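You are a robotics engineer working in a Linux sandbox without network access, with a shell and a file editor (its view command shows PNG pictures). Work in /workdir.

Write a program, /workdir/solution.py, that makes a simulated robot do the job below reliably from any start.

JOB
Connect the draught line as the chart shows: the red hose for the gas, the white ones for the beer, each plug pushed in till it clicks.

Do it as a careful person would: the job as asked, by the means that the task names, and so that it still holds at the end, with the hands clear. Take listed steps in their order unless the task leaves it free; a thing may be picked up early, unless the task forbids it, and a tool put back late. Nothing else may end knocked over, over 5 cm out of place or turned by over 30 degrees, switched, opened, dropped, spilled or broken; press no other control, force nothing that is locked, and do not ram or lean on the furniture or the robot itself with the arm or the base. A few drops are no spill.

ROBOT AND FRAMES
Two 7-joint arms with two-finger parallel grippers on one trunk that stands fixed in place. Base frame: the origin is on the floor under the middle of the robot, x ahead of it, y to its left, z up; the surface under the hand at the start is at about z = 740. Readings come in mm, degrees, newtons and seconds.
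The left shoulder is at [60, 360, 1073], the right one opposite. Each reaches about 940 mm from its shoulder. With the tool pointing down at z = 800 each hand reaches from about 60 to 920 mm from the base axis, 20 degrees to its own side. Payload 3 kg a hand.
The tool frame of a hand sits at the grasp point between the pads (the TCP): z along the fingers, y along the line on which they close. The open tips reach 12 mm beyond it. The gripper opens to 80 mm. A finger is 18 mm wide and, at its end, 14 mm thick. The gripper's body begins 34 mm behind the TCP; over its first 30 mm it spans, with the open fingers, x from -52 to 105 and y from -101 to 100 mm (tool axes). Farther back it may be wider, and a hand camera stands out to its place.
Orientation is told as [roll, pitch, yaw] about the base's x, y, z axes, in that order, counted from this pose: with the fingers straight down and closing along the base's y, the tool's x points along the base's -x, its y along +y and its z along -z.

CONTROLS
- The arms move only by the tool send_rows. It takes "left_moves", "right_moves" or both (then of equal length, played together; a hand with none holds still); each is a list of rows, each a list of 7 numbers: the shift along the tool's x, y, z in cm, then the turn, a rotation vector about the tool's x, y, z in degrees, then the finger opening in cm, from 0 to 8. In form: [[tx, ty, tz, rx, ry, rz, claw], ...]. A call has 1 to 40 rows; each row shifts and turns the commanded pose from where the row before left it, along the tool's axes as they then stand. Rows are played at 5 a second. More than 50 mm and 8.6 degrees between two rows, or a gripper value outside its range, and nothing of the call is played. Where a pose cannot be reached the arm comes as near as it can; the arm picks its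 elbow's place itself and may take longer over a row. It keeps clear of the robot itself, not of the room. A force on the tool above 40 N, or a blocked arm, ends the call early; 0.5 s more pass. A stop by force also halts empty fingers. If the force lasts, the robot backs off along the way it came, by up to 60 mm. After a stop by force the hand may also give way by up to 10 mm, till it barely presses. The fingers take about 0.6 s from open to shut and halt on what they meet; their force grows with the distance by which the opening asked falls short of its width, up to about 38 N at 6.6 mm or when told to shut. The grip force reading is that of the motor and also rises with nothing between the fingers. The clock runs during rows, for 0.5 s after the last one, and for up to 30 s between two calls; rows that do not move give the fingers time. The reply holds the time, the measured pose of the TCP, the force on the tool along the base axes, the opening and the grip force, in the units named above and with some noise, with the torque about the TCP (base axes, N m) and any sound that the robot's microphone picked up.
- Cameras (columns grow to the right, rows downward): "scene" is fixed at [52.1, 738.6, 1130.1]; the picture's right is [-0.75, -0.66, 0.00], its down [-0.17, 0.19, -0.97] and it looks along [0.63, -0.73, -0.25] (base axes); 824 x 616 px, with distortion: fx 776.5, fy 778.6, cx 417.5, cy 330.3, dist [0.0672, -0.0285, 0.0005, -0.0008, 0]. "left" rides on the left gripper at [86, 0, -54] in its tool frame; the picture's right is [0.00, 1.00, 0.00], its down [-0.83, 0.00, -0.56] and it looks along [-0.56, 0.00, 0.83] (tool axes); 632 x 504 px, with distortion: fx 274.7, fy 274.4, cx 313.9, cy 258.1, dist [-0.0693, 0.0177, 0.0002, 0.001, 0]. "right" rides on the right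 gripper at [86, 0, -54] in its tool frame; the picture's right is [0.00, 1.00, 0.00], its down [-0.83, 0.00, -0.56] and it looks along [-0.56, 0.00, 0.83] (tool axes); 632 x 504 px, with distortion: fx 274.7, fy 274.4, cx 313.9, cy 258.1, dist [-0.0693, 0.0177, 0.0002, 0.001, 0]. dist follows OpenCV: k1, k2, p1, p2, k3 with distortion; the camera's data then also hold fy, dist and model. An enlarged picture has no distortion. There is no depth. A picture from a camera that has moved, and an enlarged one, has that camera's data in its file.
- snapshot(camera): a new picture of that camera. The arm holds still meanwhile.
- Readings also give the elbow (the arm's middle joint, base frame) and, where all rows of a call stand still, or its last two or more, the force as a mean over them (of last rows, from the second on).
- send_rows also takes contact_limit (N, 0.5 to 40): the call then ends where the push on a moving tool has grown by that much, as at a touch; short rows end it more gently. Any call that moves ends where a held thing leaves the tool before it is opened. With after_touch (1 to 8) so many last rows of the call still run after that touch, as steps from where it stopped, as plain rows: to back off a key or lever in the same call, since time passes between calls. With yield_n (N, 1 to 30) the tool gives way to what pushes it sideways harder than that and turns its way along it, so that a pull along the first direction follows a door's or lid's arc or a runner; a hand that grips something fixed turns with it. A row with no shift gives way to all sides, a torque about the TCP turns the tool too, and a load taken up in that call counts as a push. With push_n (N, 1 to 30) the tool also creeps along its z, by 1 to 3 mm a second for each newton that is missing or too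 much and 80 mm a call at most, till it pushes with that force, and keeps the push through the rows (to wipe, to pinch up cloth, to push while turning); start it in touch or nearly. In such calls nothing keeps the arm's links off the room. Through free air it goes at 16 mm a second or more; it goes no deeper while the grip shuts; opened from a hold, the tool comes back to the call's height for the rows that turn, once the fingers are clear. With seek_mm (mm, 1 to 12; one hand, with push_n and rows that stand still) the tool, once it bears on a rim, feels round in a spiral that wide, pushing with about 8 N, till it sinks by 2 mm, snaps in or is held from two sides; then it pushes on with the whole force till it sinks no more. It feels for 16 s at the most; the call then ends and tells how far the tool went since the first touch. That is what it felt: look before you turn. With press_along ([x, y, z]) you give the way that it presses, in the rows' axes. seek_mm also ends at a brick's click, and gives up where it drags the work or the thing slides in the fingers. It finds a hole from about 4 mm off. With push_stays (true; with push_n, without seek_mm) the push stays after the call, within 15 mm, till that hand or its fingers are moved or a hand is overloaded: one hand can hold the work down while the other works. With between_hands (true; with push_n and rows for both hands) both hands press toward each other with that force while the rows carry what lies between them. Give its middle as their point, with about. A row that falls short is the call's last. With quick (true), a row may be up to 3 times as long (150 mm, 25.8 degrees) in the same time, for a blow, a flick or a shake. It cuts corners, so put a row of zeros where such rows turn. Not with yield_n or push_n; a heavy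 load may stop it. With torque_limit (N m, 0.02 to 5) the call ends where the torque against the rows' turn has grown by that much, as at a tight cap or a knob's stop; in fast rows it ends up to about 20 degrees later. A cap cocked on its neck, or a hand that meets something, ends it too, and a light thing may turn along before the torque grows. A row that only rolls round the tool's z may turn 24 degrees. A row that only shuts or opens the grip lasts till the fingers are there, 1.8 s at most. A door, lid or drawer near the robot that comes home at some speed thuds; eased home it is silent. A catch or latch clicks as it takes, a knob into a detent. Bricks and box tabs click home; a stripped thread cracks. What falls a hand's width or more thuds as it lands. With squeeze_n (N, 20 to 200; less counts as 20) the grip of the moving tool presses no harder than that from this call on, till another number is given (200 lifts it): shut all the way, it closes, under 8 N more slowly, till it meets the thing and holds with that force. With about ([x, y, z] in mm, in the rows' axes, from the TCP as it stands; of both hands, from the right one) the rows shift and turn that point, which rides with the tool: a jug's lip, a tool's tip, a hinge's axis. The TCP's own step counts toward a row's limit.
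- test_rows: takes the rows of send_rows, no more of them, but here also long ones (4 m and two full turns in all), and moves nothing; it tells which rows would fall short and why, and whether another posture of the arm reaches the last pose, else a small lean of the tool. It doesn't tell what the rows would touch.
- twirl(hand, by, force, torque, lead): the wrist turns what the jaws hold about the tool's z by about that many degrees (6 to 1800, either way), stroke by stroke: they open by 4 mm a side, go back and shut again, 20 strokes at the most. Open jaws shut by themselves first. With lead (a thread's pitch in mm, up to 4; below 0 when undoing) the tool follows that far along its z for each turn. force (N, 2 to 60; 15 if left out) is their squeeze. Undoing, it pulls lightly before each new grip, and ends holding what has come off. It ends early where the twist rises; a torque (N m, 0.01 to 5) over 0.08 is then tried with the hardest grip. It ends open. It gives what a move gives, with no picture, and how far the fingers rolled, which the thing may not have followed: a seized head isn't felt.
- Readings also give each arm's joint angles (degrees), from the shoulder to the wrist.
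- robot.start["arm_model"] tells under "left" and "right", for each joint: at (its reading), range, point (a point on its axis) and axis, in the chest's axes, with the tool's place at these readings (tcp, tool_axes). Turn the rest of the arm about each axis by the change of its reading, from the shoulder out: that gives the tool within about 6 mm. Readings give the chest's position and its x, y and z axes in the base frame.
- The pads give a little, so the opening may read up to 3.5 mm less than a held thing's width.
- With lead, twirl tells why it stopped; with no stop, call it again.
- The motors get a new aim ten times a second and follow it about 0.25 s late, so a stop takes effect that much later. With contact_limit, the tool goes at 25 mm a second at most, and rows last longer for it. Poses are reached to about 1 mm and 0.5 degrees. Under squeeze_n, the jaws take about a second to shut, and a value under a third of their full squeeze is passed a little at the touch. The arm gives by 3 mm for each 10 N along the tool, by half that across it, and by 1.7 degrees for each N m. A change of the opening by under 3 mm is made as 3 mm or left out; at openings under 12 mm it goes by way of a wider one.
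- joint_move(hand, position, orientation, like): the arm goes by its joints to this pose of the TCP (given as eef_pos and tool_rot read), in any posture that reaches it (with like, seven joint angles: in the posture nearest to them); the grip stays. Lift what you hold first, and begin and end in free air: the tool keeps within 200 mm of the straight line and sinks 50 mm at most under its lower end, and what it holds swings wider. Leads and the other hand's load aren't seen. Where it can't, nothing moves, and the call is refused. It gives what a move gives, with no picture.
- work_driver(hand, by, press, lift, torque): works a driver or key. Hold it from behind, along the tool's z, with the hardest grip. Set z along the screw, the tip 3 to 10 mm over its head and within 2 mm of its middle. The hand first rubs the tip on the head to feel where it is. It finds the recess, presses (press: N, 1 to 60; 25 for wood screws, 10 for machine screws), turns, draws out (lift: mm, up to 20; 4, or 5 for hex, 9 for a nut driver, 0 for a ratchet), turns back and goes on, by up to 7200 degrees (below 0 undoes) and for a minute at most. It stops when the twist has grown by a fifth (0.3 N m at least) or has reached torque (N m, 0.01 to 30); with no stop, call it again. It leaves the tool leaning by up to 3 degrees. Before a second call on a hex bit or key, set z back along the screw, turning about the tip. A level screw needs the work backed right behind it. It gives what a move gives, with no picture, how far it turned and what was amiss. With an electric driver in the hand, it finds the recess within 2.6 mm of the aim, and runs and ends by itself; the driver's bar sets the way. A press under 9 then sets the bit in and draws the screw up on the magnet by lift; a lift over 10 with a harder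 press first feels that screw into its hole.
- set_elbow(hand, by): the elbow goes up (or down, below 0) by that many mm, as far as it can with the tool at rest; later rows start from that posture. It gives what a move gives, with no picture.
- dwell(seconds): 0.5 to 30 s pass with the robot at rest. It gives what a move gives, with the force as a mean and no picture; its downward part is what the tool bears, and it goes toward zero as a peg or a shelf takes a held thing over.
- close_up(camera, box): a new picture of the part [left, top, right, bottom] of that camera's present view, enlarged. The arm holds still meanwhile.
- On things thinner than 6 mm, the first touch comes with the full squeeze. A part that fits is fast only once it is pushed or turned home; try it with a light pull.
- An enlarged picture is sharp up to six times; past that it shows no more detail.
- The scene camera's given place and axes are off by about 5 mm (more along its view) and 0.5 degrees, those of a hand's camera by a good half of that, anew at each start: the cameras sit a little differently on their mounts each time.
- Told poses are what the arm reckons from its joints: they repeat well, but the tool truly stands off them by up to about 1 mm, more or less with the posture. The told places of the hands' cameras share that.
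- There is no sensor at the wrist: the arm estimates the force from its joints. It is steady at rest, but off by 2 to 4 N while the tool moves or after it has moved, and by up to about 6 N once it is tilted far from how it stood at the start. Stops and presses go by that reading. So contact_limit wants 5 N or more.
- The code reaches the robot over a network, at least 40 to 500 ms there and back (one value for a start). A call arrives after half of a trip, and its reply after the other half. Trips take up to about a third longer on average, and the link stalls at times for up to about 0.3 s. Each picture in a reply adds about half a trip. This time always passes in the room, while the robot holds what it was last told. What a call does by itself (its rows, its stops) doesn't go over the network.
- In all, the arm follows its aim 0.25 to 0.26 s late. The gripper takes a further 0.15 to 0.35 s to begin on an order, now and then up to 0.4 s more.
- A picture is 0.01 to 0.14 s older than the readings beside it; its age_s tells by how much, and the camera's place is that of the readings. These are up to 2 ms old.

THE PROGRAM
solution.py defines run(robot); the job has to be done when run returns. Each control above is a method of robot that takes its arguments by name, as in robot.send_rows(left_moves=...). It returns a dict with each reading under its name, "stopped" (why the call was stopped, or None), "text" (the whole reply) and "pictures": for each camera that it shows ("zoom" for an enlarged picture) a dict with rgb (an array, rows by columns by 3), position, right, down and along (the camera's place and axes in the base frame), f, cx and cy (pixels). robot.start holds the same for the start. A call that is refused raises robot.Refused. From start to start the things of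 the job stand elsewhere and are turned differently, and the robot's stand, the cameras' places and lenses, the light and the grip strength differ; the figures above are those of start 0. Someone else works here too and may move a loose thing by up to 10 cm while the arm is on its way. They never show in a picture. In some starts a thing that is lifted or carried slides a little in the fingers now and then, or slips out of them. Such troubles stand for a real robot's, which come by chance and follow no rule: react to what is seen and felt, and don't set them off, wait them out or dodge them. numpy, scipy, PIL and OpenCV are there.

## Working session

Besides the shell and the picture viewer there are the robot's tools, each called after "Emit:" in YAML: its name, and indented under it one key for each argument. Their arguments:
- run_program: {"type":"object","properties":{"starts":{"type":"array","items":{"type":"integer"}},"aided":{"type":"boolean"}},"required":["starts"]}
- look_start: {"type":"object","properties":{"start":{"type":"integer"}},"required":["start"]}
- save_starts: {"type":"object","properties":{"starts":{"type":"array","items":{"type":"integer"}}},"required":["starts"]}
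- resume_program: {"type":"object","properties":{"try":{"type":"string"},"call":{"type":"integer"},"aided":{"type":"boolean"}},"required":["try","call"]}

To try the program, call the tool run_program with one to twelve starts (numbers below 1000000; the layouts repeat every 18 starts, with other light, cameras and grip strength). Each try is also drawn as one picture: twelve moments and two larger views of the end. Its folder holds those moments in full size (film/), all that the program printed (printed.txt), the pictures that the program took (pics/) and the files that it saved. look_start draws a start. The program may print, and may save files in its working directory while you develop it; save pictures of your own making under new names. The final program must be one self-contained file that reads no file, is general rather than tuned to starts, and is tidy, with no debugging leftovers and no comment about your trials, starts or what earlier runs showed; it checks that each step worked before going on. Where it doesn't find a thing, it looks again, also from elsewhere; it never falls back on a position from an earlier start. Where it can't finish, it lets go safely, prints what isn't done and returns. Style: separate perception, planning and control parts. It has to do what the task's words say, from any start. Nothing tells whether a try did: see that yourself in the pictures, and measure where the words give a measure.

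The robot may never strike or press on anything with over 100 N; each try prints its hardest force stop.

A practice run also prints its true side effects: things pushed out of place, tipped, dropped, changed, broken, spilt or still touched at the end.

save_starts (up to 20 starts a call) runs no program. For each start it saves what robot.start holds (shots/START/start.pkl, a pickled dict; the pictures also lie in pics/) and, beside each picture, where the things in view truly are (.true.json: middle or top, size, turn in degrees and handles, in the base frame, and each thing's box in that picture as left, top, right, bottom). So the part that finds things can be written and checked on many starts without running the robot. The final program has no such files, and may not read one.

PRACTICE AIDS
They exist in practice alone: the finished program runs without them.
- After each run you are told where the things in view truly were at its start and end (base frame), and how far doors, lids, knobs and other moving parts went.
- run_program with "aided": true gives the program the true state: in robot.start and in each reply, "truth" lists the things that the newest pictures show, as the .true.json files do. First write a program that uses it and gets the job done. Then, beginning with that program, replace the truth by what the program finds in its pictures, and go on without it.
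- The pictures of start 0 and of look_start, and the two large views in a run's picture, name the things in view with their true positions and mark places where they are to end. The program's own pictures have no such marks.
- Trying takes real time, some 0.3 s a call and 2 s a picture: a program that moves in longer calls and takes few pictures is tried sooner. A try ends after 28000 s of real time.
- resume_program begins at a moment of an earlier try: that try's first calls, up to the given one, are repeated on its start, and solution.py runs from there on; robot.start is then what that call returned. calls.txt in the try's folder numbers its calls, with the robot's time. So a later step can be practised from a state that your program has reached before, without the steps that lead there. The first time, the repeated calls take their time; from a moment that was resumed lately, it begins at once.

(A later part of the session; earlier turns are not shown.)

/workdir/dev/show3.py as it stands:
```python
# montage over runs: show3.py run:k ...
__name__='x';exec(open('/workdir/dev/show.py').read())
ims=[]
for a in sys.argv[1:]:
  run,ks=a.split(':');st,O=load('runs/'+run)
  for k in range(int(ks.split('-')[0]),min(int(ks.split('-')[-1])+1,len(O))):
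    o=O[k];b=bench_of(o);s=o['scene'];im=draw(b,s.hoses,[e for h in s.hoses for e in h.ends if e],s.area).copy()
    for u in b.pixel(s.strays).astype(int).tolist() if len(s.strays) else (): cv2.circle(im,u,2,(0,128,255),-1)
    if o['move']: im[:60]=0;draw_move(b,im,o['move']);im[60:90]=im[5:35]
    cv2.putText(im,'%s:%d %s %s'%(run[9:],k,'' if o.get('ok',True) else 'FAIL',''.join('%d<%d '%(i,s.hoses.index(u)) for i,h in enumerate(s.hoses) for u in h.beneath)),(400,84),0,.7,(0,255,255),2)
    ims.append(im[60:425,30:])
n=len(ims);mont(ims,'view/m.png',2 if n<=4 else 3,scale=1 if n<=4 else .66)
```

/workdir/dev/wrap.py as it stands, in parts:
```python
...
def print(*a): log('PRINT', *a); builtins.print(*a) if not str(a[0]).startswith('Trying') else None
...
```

View /workdir/view/m.png

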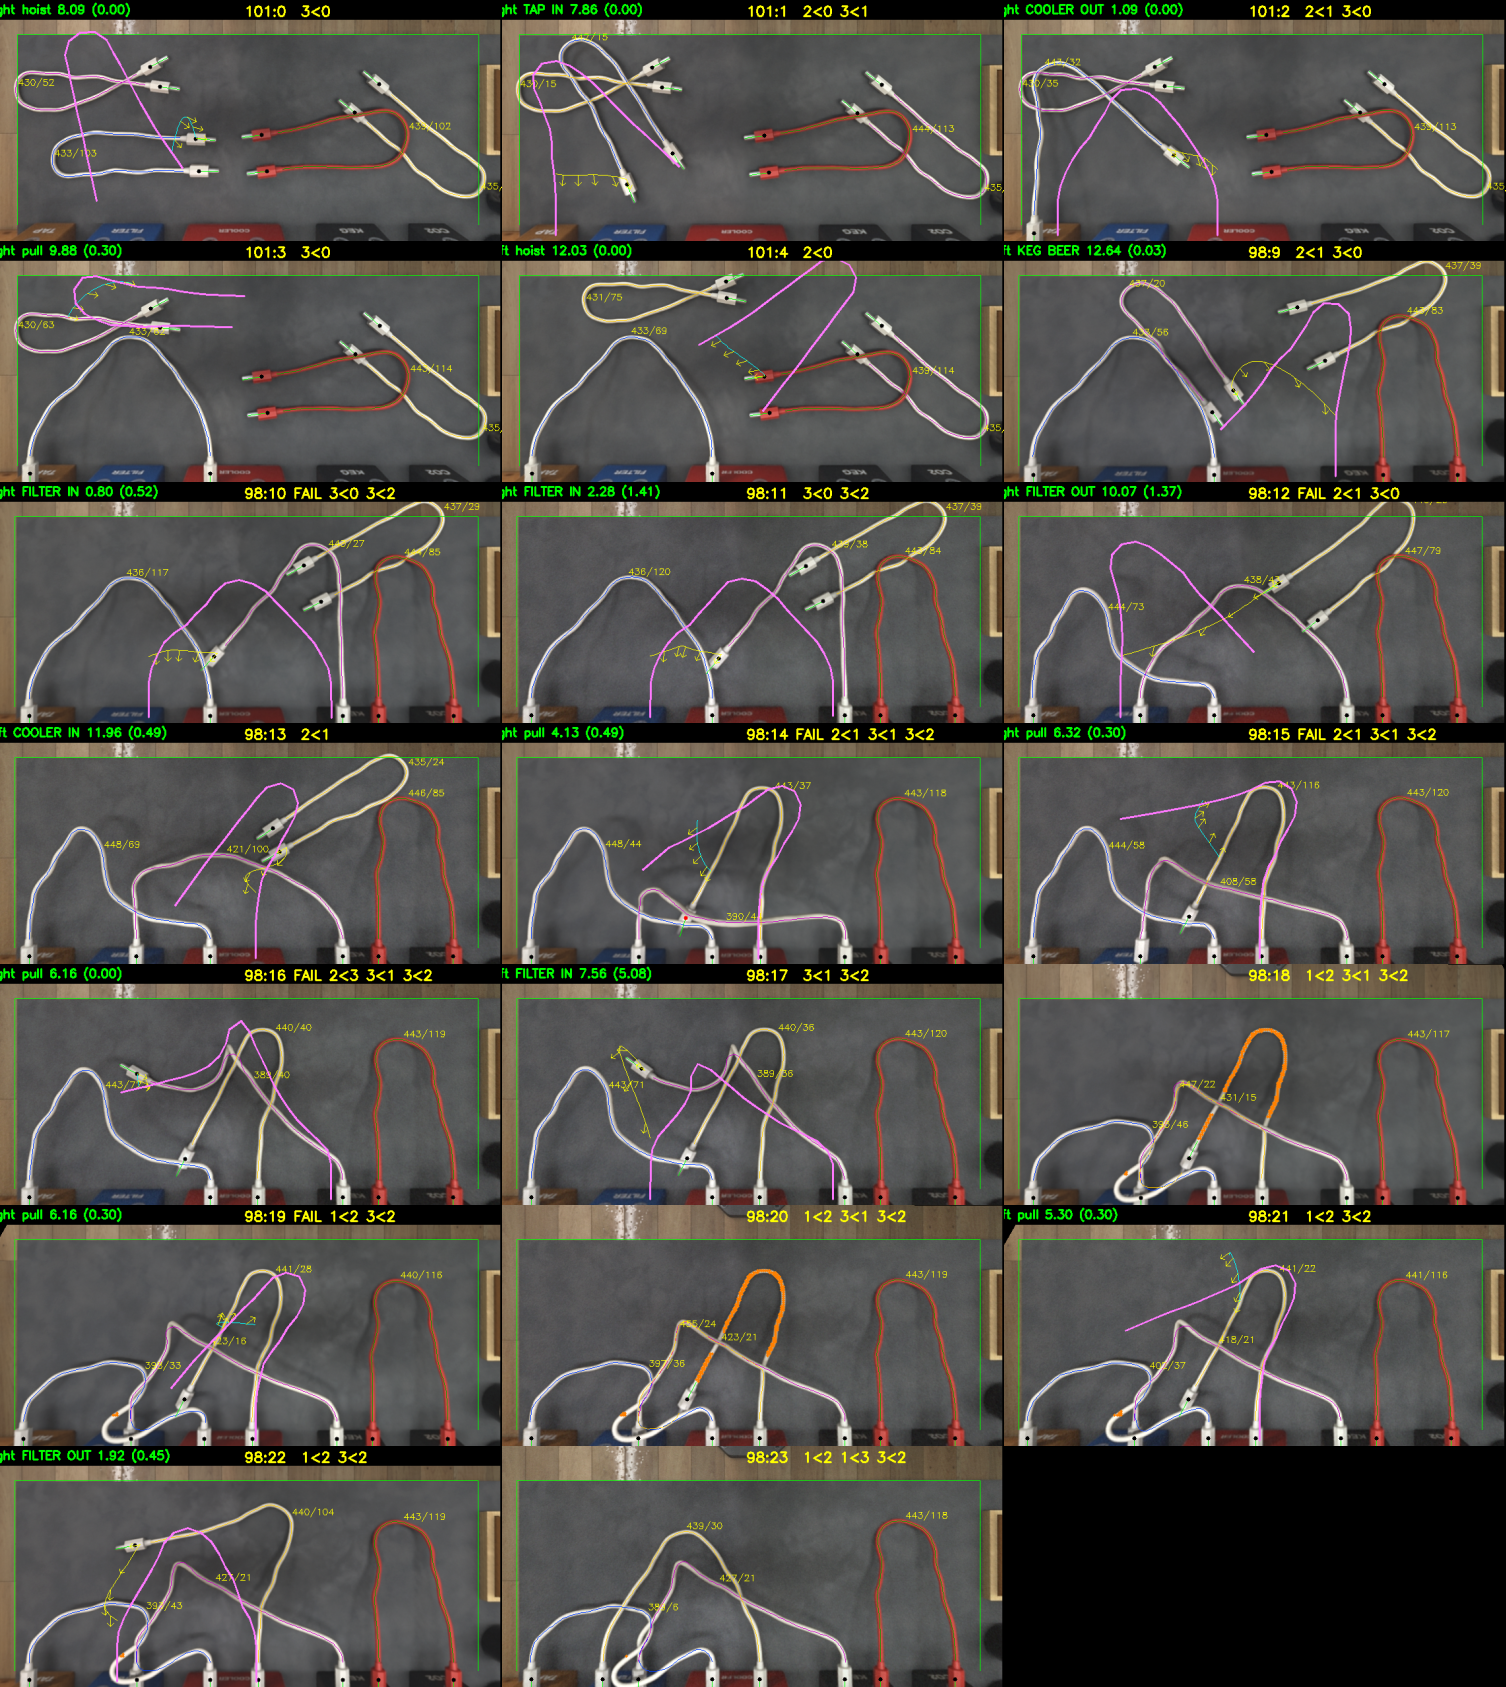

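```bash
cd /workdir && grep -nE "MOVE|PRINT|heard|stopped" runs/033_start98/log.txt | cut -c1-330 | sed -n 12,80p
```

```text
150:   373.4 r [ 714.7 -320.   801.9] [0.5, -24.1, -0.1] F [-5.6, -0.1, -1.6] w 15.9 J [11, 38, -5, 117, 21, 0, -13] the right tool went since the first touch: [9.2, -1.2, 3.1] stopped in row 5 (right hand): it sank and bears again, or is held from two sides; the commanded pose is now the measured one
151:   376.0 r [ 721.7 -319.4  800. ] [0.3, -24.3, -0.3] F [-30.0, -2.1, 8.3] w 15.8 J [12, 39, -5, 115, 21, 1, -12] heard: snap
158:MOVE insert white right COOLER OUT link 21 [ 609.6 -135.9   60. ] cost 0.26 0.00 [656.1 -76.2   0. ]
174:   426.8 r [714.7 -76.1 800.3] [-0.1, -28.6, -0.2] F [-2.8, -1.4, -1.1] w 15.8 J [60, 54, -34, 101, 48, 11, -2] the right tool went since the first touch: [11.7, 0.4, 0.6] heard: snap stopped in row 5 (right hand): it sank and bears again, or is held from two sides; the commanded pose is now the measured one
175:   428.5 r [714.7 -76.1 800.3] [-0.1, -28.6, -0.2] F [-1.8, -1.3, -2.0] w 15.8 J [60, 54, -34, 101, 48, 11, -2] stopped in row 4 (right hand): the force on the tool changed by as much as was asked; the commanded pose now lies on the row's line, as far along as the tool got
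181:MOVE hoist white left None link 21 [532.   99.6 -95.5] cost 9.34 0.00 [ 620.7  -57.8 -140.8]
200:MOVE insert white left KEG BEER link 0 [620.4 -55.7  35.5] cost 12.64 0.03 [663.6 102.3   0. ]
216:   570.5 l [715.6 102.1 801.2] [-0.5, -24.9, -0.8] F [-0.1, -0.5, -0.6] w 16.0 J [23, 43, -4, 104, -30, 9, 49] the left tool went since the first touch: [5.0, 0.6, -0.2] stopped in row 5 (left hand): it sank and bears again, or is held from two sides; the commanded pose is now the measured one
217:   573.8 l [723.3 101.7 799.5] [-0.3, -24.5, -0.8] F [-21.3, 2.7, 1.7] w 16.0 J [22, 44, -3, 102, -29, 11, 48] heard: snap
224:MOVE insert white right FILTER IN link 21 [659.1 -70.8 -43. ] cost 0.80 0.52 [ 663.6 -174.4    0. ]
241:PRINT Trying anew: the fingers met something
244:MOVE insert white right FILTER IN link 21 [661.3 -67.2 -39.5] cost 2.28 1.41 [ 663.1 -174.9    0. ]
260:   663.6 r [ 716.4 -175.   800.5] [-1.6, -24.0, -0.1] F [-4.0, 1.1, 1.7] w 16.2 J [17, 40, -4, 109, -33, 8, 47] the right tool went since the first touch: [11.2, -1.3, 0.8] stopped in row 5 (right hand): it sank and bears again, or is held from two sides; the commanded pose is now the measured one
261:   666.8 r [ 722.  -175.1  799.4] [-1.8, -23.5, 0.0] F [-28.0, -3.2, 5.9] w 16.0 J [16, 41, -3, 107, -33, 10, 46] heard: snap
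265:   677.8 r [ 712.8 -172.9  954.3] [-0.7, -23.6, -0.6] F [-2.4, 1.6, -6.8] w 79.6 J [10, 22, 5, 113, -23, 23, 36] stopped in row 7 (right hand): the force on the tool changed by as much as was asked; the commanded pose now lies on the row's line, as far along as the tool got
268:   687.0 r [ 714.4 -173.3  950. ] [-0.9, -23.7, -0.6] F [-1.5, 1.7, -5.5] w 79.6 J [11, 23, 4, 113, -23, 22, 36] stopped in row 6 (right hand): the force on the tool changed by as much as was asked; the commanded pose now lies on the row's line, as far along as the tool got
271:   695.1 r [ 713.9 -173.9  952.2] [-0.6, -23.5, -0.8] F [-2.6, 1.9, -6.1] w 79.5 J [11, 22, 4, 113, -22, 22, 35] stopped in row 6 (right hand): the force on the tool changed by as much as was asked; the commanded pose now lies on the row's line, as far along as the tool got
277:MOVE insert white right FILTER OUT link 0 [549.6  21.3 -56.5] cost 10.07 1.37 [ 663.1 -222.9    0. ]
290:   741.9 r [ 659.3 -204.   816.5] [0.6, -25.3, -1.2] F [-0.8, 7.5, -0.7] w 15.7 J [25, 32, -13, 125, -25, -2, 42] stopped in row 26 (right hand): the force on the tool changed by as much as was asked; the commanded pose now lies on the row's line, as far along as the tool got
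296:PRINT Trying anew: the hose has caught on something or slipped
299:MOVE insert white left COOLER IN link 21 [588.   34.5 -60. ] cost 11.96 0.49 [656.1 -12.2   0. ]
316:   817.5 l [715.8 -13.  800.3] [0.0, -29.1, 0.0] F [-0.1, -0.3, -0.6] w 15.8 J [65, 61, -38, 90, 40, 17, 13] the left tool went since the first touch: [16.1, -1.3, -0.6] heard: snap stopped in row 5 (left hand): it sank and bears again, or is held from two sides; the commanded pose is now the measured one
317:   819.2 l [715.8 -13.  800.3] [0.0, -29.1, 0.0] F [-0.7, 0.8, -0.7] w 15.8 J [65, 61, -38, 90, 40, 17, 13] stopped in row 4 (left hand): the force on the tool changed by as much as was asked; the commanded pose now lies on the row's line, as far along as the tool got
320:   826.6 l [692.1 -11.8 916.2] [-0.8, -28.7, 0.8] F [-1.6, 2.7, -9.3] w 78.9 J [74, 47, -47, 100, 34, 23, 15] stopped in row 5 (left hand): the force on the tool changed by as much as was asked; the commanded pose now lies on the row's line, as far along as the tool got
323:   833.3 l [692.3 -12.8 910. ] [-0.7, -28.7, 0.7] F [-0.3, 3.8, -7.7] w 79.5 J [74, 47, -46, 100, 34, 23, 15] stopped in row 5 (left hand): the force on the tool changed by as much as was asked; the commanded pose now lies on the row's line, as far along as the tool got
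326:   840.8 l [692.2 -11.5 943.6] [1.3, -28.7, -0.7] F [-1.6, 3.0, -9.0] w 79.6 J [76, 45, -50, 100, 31, 27, 16] stopped in row 6 (left hand): the force on the tool changed by as much as was asked; the commanded pose now lies on the row's line, as far along as the tool got
329:   851.1 l [690.2  -1.1 945.3] [2.2, -27.2, -0.7] F [-0.5, 3.3, -14.9] w 29.6 J [76, 44, -50, 101, 29, 28, 17] stops so far: 1, the hardest at 48 N stopped in row 4 (left hand): the force on the tool passed its limit at 48 N (the readings are from after the stop); the commanded pose is now the measured one
332:MOVE pull white right None link 18 [625.1 -83.  -29. ] cost 4.13 0.49 [ 547.5 -103.7  -51.7]
342:   876.7 r [ 579.1 -104.7  779.8] [-0.3, 0.0, -49.5] F [6.3, 0.7, -1.2] w 5.1 J [30, 33, -4, 119, 4, 27, 72] stops so far: 1, the hardest at 48 N stopped in row 13 (right hand): the force on the tool changed by as much as was asked; the commanded pose now lies on the row's line, as far along as the tool got
347:   890.3 r [625.2 -85.1 888.3] [1.1, -0.1, -29.3] F [6.2, -0.5, -6.4] w 79.0 J [25, 26, 0, 110, 0, 41, 54] stops so far: 1, the hardest at 48 N stopped in row 5 (right hand): the force on the tool changed by as much as was asked; the commanded pose now lies on the row's line, as far along as the tool got
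351:   899.9 r [625.1 -83.9 861.2] [1.1, 0.1, -29.3] F [6.4, 1.8, -5.5] w 79.1 J [26, 29, 0, 110, 1, 39, 54] stops so far: 1, the hardest at 48 N stopped in row 3 (right hand): the force on the tool changed by as much as was asked; the commanded pose now lies on the row's line, as far along as the tool got
355:   910.0 r [625.4 -84.6 900.1] [1.2, -0.4, -29.4] F [4.0, -1.7, -6.1] w 79.5 J [26, 25, 0, 110, 0, 42, 54] stops so far: 1, the hardest at 48 N stopped in row 5 (right hand): the force on the tool changed by as much as was asked; the commanded pose now lies on the row's line, as far along as the tool got
358:PRINT Trying anew: the hose has caught on something or slipped
362:MOVE pull white right None link 17 [603.  -73.3 154. ] cost 6.32 0.30 [516.8 -98.   98.4]
368:   932.6 r [603.5 -72.3 763.4] [0.0, -0.1, 154.1] F [-0.1, 0.4, 3.4] w 20.2 J [26, 39, 1, 110, -1, 29, -125] stops so far: 1, the hardest at 48 N stopped in row 5 (right hand): the force on the tool changed by as much as was asked; the commanded pose now lies on the row's line, as far along as the tool got
370:   939.9 r [604.  -73.  896.3] [-0.4, 0.0, 154.4] F [-2.7, -0.7, 1.1] w 80.0 J [24, 24, 3, 113, -2, 42, -125] heard: pop stops so far: 1, the hardest at 48 N stopped in row 5 (right hand): the force on the tool changed by as much as was asked; the commanded pose now lies on the row's line, as far along as the tool got
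375:PRINT Trying anew: the fingers met something
378:MOVE pull white right None link 21 [ 565.8 -191.1   61.5] cost 6.16 0.00 [ 587.1 -188.1  103.2]
386:   976.9 r [ 566.1 -185.4  767.2] [0.2, 0.1, 61.6] F [-2.4, -1.0, 0.4] w 25.0 J [18, 30, 0, 128, 0, 21, -42] stops so far: 1, the hardest at 48 N stopped in row 5 (right hand): the force on the tool changed by as much as was asked; the commanded pose now lies on the row's line, as far along as the tool got
389:PRINT Trying anew: the fingers met something
392:MOVE insert white left FILTER IN link 21 [ 561.1 -183.3 -126. ] cost 7.56 5.08 [ 663.1 -174.9    0. ]
409:   1041.7 l [ 722.8 -176.3  802.7] [1.3, -22.1, -0.2] F [-4.8, 1.5, -0.2] w 16.5 J [51, 86, -38, 26, 24, 55, 42] left hand out of reach, approached as far as the arm can: row 5 (row 5: the arm is stretched; short by 0.0 mm and 0.0 degrees) the left tool went since the first touch: [13.7, -1.1, 0.9] heard: snap stops so far: 
418:MOVE pull white right None link 16 [585.2 -62.  153.5] cost 6.16 0.30 [581.  -13.7 116.5]
425:   1078.3 r [585.7 -62.9 763.4] [0.0, 0.1, 153.4] F [-0.2, 1.5, 4.9] w 20.3 J [28, 38, 1, 113, -1, 28, -123] stops so far: 1, the hardest at 48 N stopped in row 5 (right hand): the force on the tool changed by as much as was asked; the commanded pose now lies on the row's line, as far along as the tool got
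428:PRINT Trying anew: the fingers met something
433:MOVE pull white left None link 14 [547.2 -43.3 -19.9] cost 5.30 0.30 [474.9 -58.8 -62.8]
450:MOVE insert white right FILTER OUT link 21 [ 549.  -187.6  -78.5] cost 1.92 0.45 [ 663.6 -222.3    0. ]
467:   1184.2 r [ 714.9 -223.1  802.3] [-1.1, -24.2, 0.3] F [-0.9, 0.1, -3.3] w 16.0 J [17, 39, -7, 114, -21, 3, 33] the right tool went since the first touch: [4.9, 0.1, 0.1] stops so far: 1, the hardest at 48 N stopped in row 5 (right hand): it sank and bears again, or is held from two sides; the commanded pose is now the meas
468:   1187.5 r [ 722.6 -223.3  800.5] [-1.3, -23.3, 0.5] F [-26.0, -3.1, 1.6] w 16.0 J [15, 40, -5, 111, -20, 5, 31] heard: snap stops so far: 1, the hardest at 48 N
476:PRINT All four lines are connected.
```

```bash
cd /workdir && grep -n -B14 "Traceback" runs/033_start96/log.txt | cut -c1-250; tail -12 runs/033_start96/calls.txt | cut -c1-200; cat runs/0*/log.txt | grep -o "heard.*" | sed 's/[0-9.]\+/N/g' | cut -c1-90 | sort | uniq -c | sort -rn | head -20
```

```text
51-   124.8 r [526.9  -7.4 758. ] [0.0, -0.2, 38.1] F [-0.4, 0.3, 0.4] w 24.6 J [36, 37, 0, 117, 0, 25, 0]
52-   128.2 r [526.5  -7.6 825.6] [0.0, -0.2, 38.1] F [-0.3, -1.2, -2.1] w 24.6 J [36, 28, 0, 119, 0, 32, 0]
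53-   135.4 r [526.8  -7.4 990.9] [0.0, -0.1, 38.1] F [-0.3, -0.7, -0.8] w 79.9 J [35, 11, 1, 116, 0, 52, 0]
54-   137.2 r [ 505.3   63.7 1092.6] [-0.2, 7.9, -0.1] F [0.4, -0.7, 0.4] w 79.9 J [40, 14, 1, 95, 4, 76, 40]
55-SCENE () [('r', [], 438, 107, True, [1]), ('w', [], 443, 117, True, []), ('w', [], 440, 30, True, []), ('w', [], 433, 30, True, [2, 2, 2])] strays 0
56-MOVE insert white right COOLER OUT link 21 [520.1 -17.9  35.5] cost 9.33 0.00 [555.5  22.9   0. ]
57-   141.6 r [520.2 -17.9 990.6] [-0.1, 0.1, 35.6] F [0.0, 0.1, -1.1] w 79.9 J [34, 9, 2, 118, 0, 51, 1]
58-   142.9 r [520.1 -18.1 879.4] [0.2, 0.1, 35.5] F [-0.7, 0.2, -1.8] w 25.1 J [34, 20, 2, 122, -1, 37, 1]
59-   FIT [530.2  -8.7 748.3] 32.6 pitch -0.0 from [530.6 -10.3 748.3] 35.5 q 1.00
60-   144.5 r [462.1  63.4 879.5] [0.0, 0.1, 35.4] F [-1.0, -1.2, -1.0] w 25.1 J [41, 21, 4, 119, -2, 38, 13]
61-   146.0 r [519.3 -18.1 879.9] [0.3, 0.0, 35.5] F [0.4, -0.8, 0.3] w 25.1 J [33, 20, 3, 122, -1, 37, 1]
62-   147.5 r [519.6 -15.6 811.5] [0.1, -29.8, 32.5] F [-2.0, 2.0, -0.1] w 25.1 J [45, 30, -9, 137, -5, -17, 12]
63-   149.2 r [519.3 -15.5 824.6] [0.1, -29.8, 32.6] F [-1.3, 1.4, -0.1] w 25.1 J [45, 28, -9, 137, -5, -15, 12]
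64-   156.4 r [519.1 -15.8 990.3] [0.1, -29.9, 32.6] F [-1.0, -0.3, -1.6] w 79.7 J [49, 3, -12, 140, -8, 7, 11]
65:Traceback (most recent call last):
66 137.3 s close_up
67 137.6 s close_up
68 141.6 s joint_move
69 142.9 s send_rows
70 143.1 s close_up
71 144.5 s send_rows
72 144.6 s close_up
73 146.0 s send_rows
74 147.5 s send_rows
75 147.6 s close_up
76 149.2 s send_rows
77 156.4 s send_rows
    143 heard: snap stopped in row N (left hand): it sank and bears again, or is held from two sid
    131 heard: snap stopped in row N (right hand): it sank and bears again, or is held from two si
     62 heard: snap stops so far: N, the hardest at N N stopped in row N (left hand): it sank and 
     54 heard: snap
     42 heard: snap stops so far: N, the hardest at N N stopped in row N (right hand): it sank and
     20 heard: snap stops so far: N, the hardest at N N
     19 heard: snap stops so far: N, the hardest at N N stopped in row N (right hand): the force o
      7 heard: thud
      4 heard: thud stops so far: N, the hardest at N N
      4 heard: snap stops so far: N, the hardest at N N stopped in row N (left hand): the force on
      3 heard: snap stopped in row N (right hand): the force on the tool changed by as much as was
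      2 heard: thud, thud stops so far: N, the hardest at N N
      2 heard: pop stops so far: N, the hardest at N N stopped in row N (right hand): the force on
      2 heard: pop stops so far: N, the hardest at N N
      1 heard: thud, thud
      1 heard: thud stopped in row N (right hand): the held thing left the tool; the commanded pos
      1 heard: thud stopped in row N (left hand): the held thing left the tool; the commanded pose
      1 heard: pop, thud stops so far: N, the hardest at N N stopped in row N (right hand): the fo
      1 heard: pop stops so far: N, the hardest at N N stopped in row N (left hand): the force on 
```

```bash
cd /workdir && export OMP_NUM_THREADS=1 && for s in 91 93 95 99 100; do echo == $s; grep -nE "MOVE|PRINT T" runs/033_start$s/log.txt | grep -B1 PRINT | cut -c1-200; done; ls runs/033_start96/pics | tail -6; python3 dev/show3.py 033_start99:0-1 033_start99:10-18 033_start91:4-5 033_start93:0-1 033_start95:9-10 033_start100:6-7
```

```text
== 91
129:MOVE insert white right COOLER IN link 21 [478.2 -51.4  67.5] cost 0.18 0.05 [556.4 -12.5   0. ]
142:PRINT Trying anew: the fingers met something
== 93
22:MOVE hoist white left None link 0 [ 575.1  133.  -116.5] cost 10.91 0.00 [627.9 147.9 -49.1]
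35:PRINT Trying anew: the hose has caught on something or slipped
== 95
209:MOVE insert white right FILTER OUT link 0 [684.3 -21.8  39.5] cost 8.58 0.00 [712.  -72.7   0. ]
226:PRINT Trying anew: the hose has caught on something or slipped
== 99
22:MOVE hoist red left None link 21 [670.3 134.7 -95.5] cost 8.31 0.00 [689.7  85.4 -30.1]
36:PRINT Trying anew: the hose has caught on something or slipped
--
261:MOVE insert white right FILTER IN link 21 [685.    5.9 -47. ] cost 0.27 0.07 [ 712.7 -125.6    0. ]
278:PRINT Trying anew: the hose has caught on something or slipped
--
304:MOVE hoist white right None link 0 [602.7  84.8 120. ] cost 11.58 0.00 [ 671.3 -136.2  143.5]
318:PRINT Trying anew: the hose has caught on something or slipped
== 100
145:MOVE insert white right COOLER OUT link 0 [ 574.6 -108.5   60. ] cost 9.04 0.01 [706.4  22.3   0. ]
159:PRINT Trying anew: the fingers met something
088_zoom.json
088_zoom.png
090_zoom.json
090_zoom.png
093_zoom.json
093_zoom.png
```

View /workdir/view/m.png

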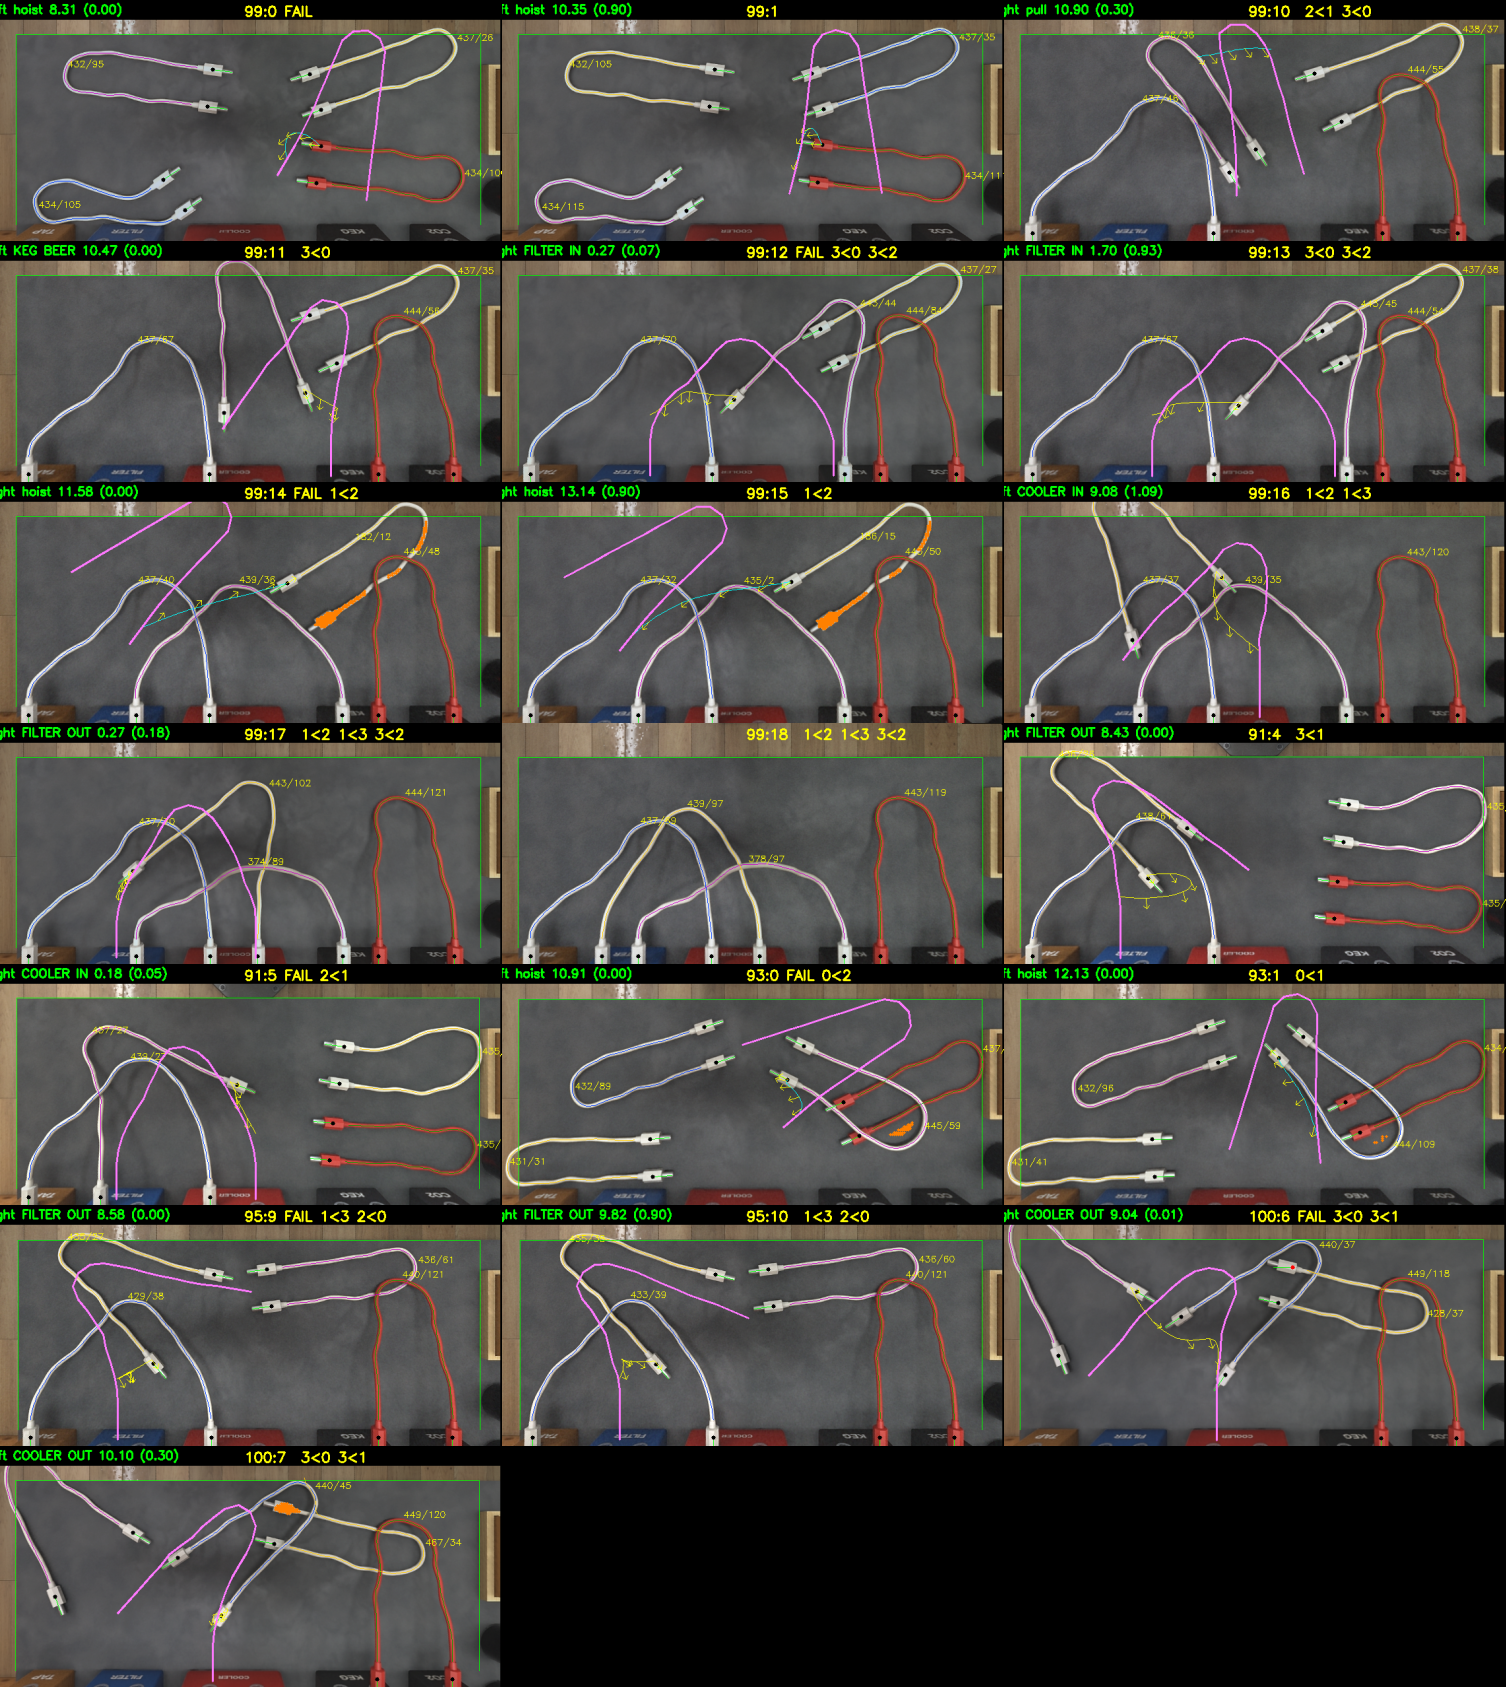

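```bash
cd /workdir && python3 -c "
from PIL import Image
ims=[Image.open('runs/033_start96/pics/%s_zoom.png'%n) for n in ('088','090','093')]
print([i.size for i in ims])
W=Image.new('RGB',(1500,500))
for k,i in enumerate(ims): i.thumbnail((500,500)); W.paste(i,(500*k,0))
W.save('view/m.png')"; cat dev/show.py dev/ed.py; cat runs/033_start96/pics/093_zoom.json
```

```text
[(632, 504), (632, 504), (632, 504)]
exec(open('/workdir/dev/lib.py').read())
def load(run):
    D=pickle.load(open(run+'/rec.pkl','rb'));out=[]
    for r in D['rec']:
        if r[0]=='bench': out.append(dict(tiles=r[1],args=r[2],move=None))
        if r[0]=='scene':
            s=r[1];o=out[-1];o['raw']=s
            o['scene']=Scene(s['sockets'],s['area'],[Hose(c,tuple(e and End(**e) for e in E),p,ce) for c,E,p,ce in s['hoses']],s['taken'],s.get('strays',np.zeros((0,3))))
            for h,b in zip(o['scene'].hoses,s.get('beneath',())): h.beneath=Counter(o['scene'].hoses[i] for i in b)
        if r[0]=='move' and 'kind' in r[1]['grip']:
            m=r[1];o=out[-1];o['move']=Move(o['scene'].hoses[m['hose']],Grip(**m['grip']),m['controls'],m['cost'],m['outcome']);o['ok']=m['ok']
    return D['start'],[o for o in out if 'scene' in o]
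def bench_of(o): return BenchMap([View(*t,o['raw']['mount']) for t in o['tiles']],*o['args'])
if __name__=='__main__':
    st,O=load(sys.argv[1]);ims=[]
    a,z=(int(sys.argv[2]),int(sys.argv[3])) if len(sys.argv)>2 else (0,99)
    for k,o in list(enumerate(O))[a:z]:
        b=bench_of(o);s=o['scene'];im=draw(b,s.hoses,[e for h in s.hoses for e in h.ends if e],s.area)
        im=im.copy()
        if o['move']:
            im[:60]=0;draw_move(b,im,o['move']);im[40:70]=im[5:35]
        cv2.putText(im,'%d %s'%(k,'' if o.get('ok',True) else 'FAILED'),(640,62),0,.7,(0,255,255),2)
        ims.append(im[40:])
    n=len(ims);mont(ims,'view/m.png',2 if n<=6 else 3,scale=1 if n<=6 else .8)
def sub(f,a,b,n=1):
    f={'H':'parts/00_head.py','Q':'parts/20_perception.py','P':'parts/30_planning.py','C':'parts/40_control.py','J':'parts/50_job.py'}.get(f,f)
    s=open(f).read();assert s.count(a)>=1,(f,a);assert n==0 or s.count(a)==n,(s.count(a),a);open(f,'w').write(s.replace(a,b))
{"position": [433.3, -70.4, 816.3], "right": [-0.5378, 0.843, 0.0013], "down": [0.3699, 0.2345, 0.899], "along": [0.7576, 0.484, -0.438], "f": 1021.7, "cx": 312.1, "cy": 365.7, "age_s": 0.027}
```

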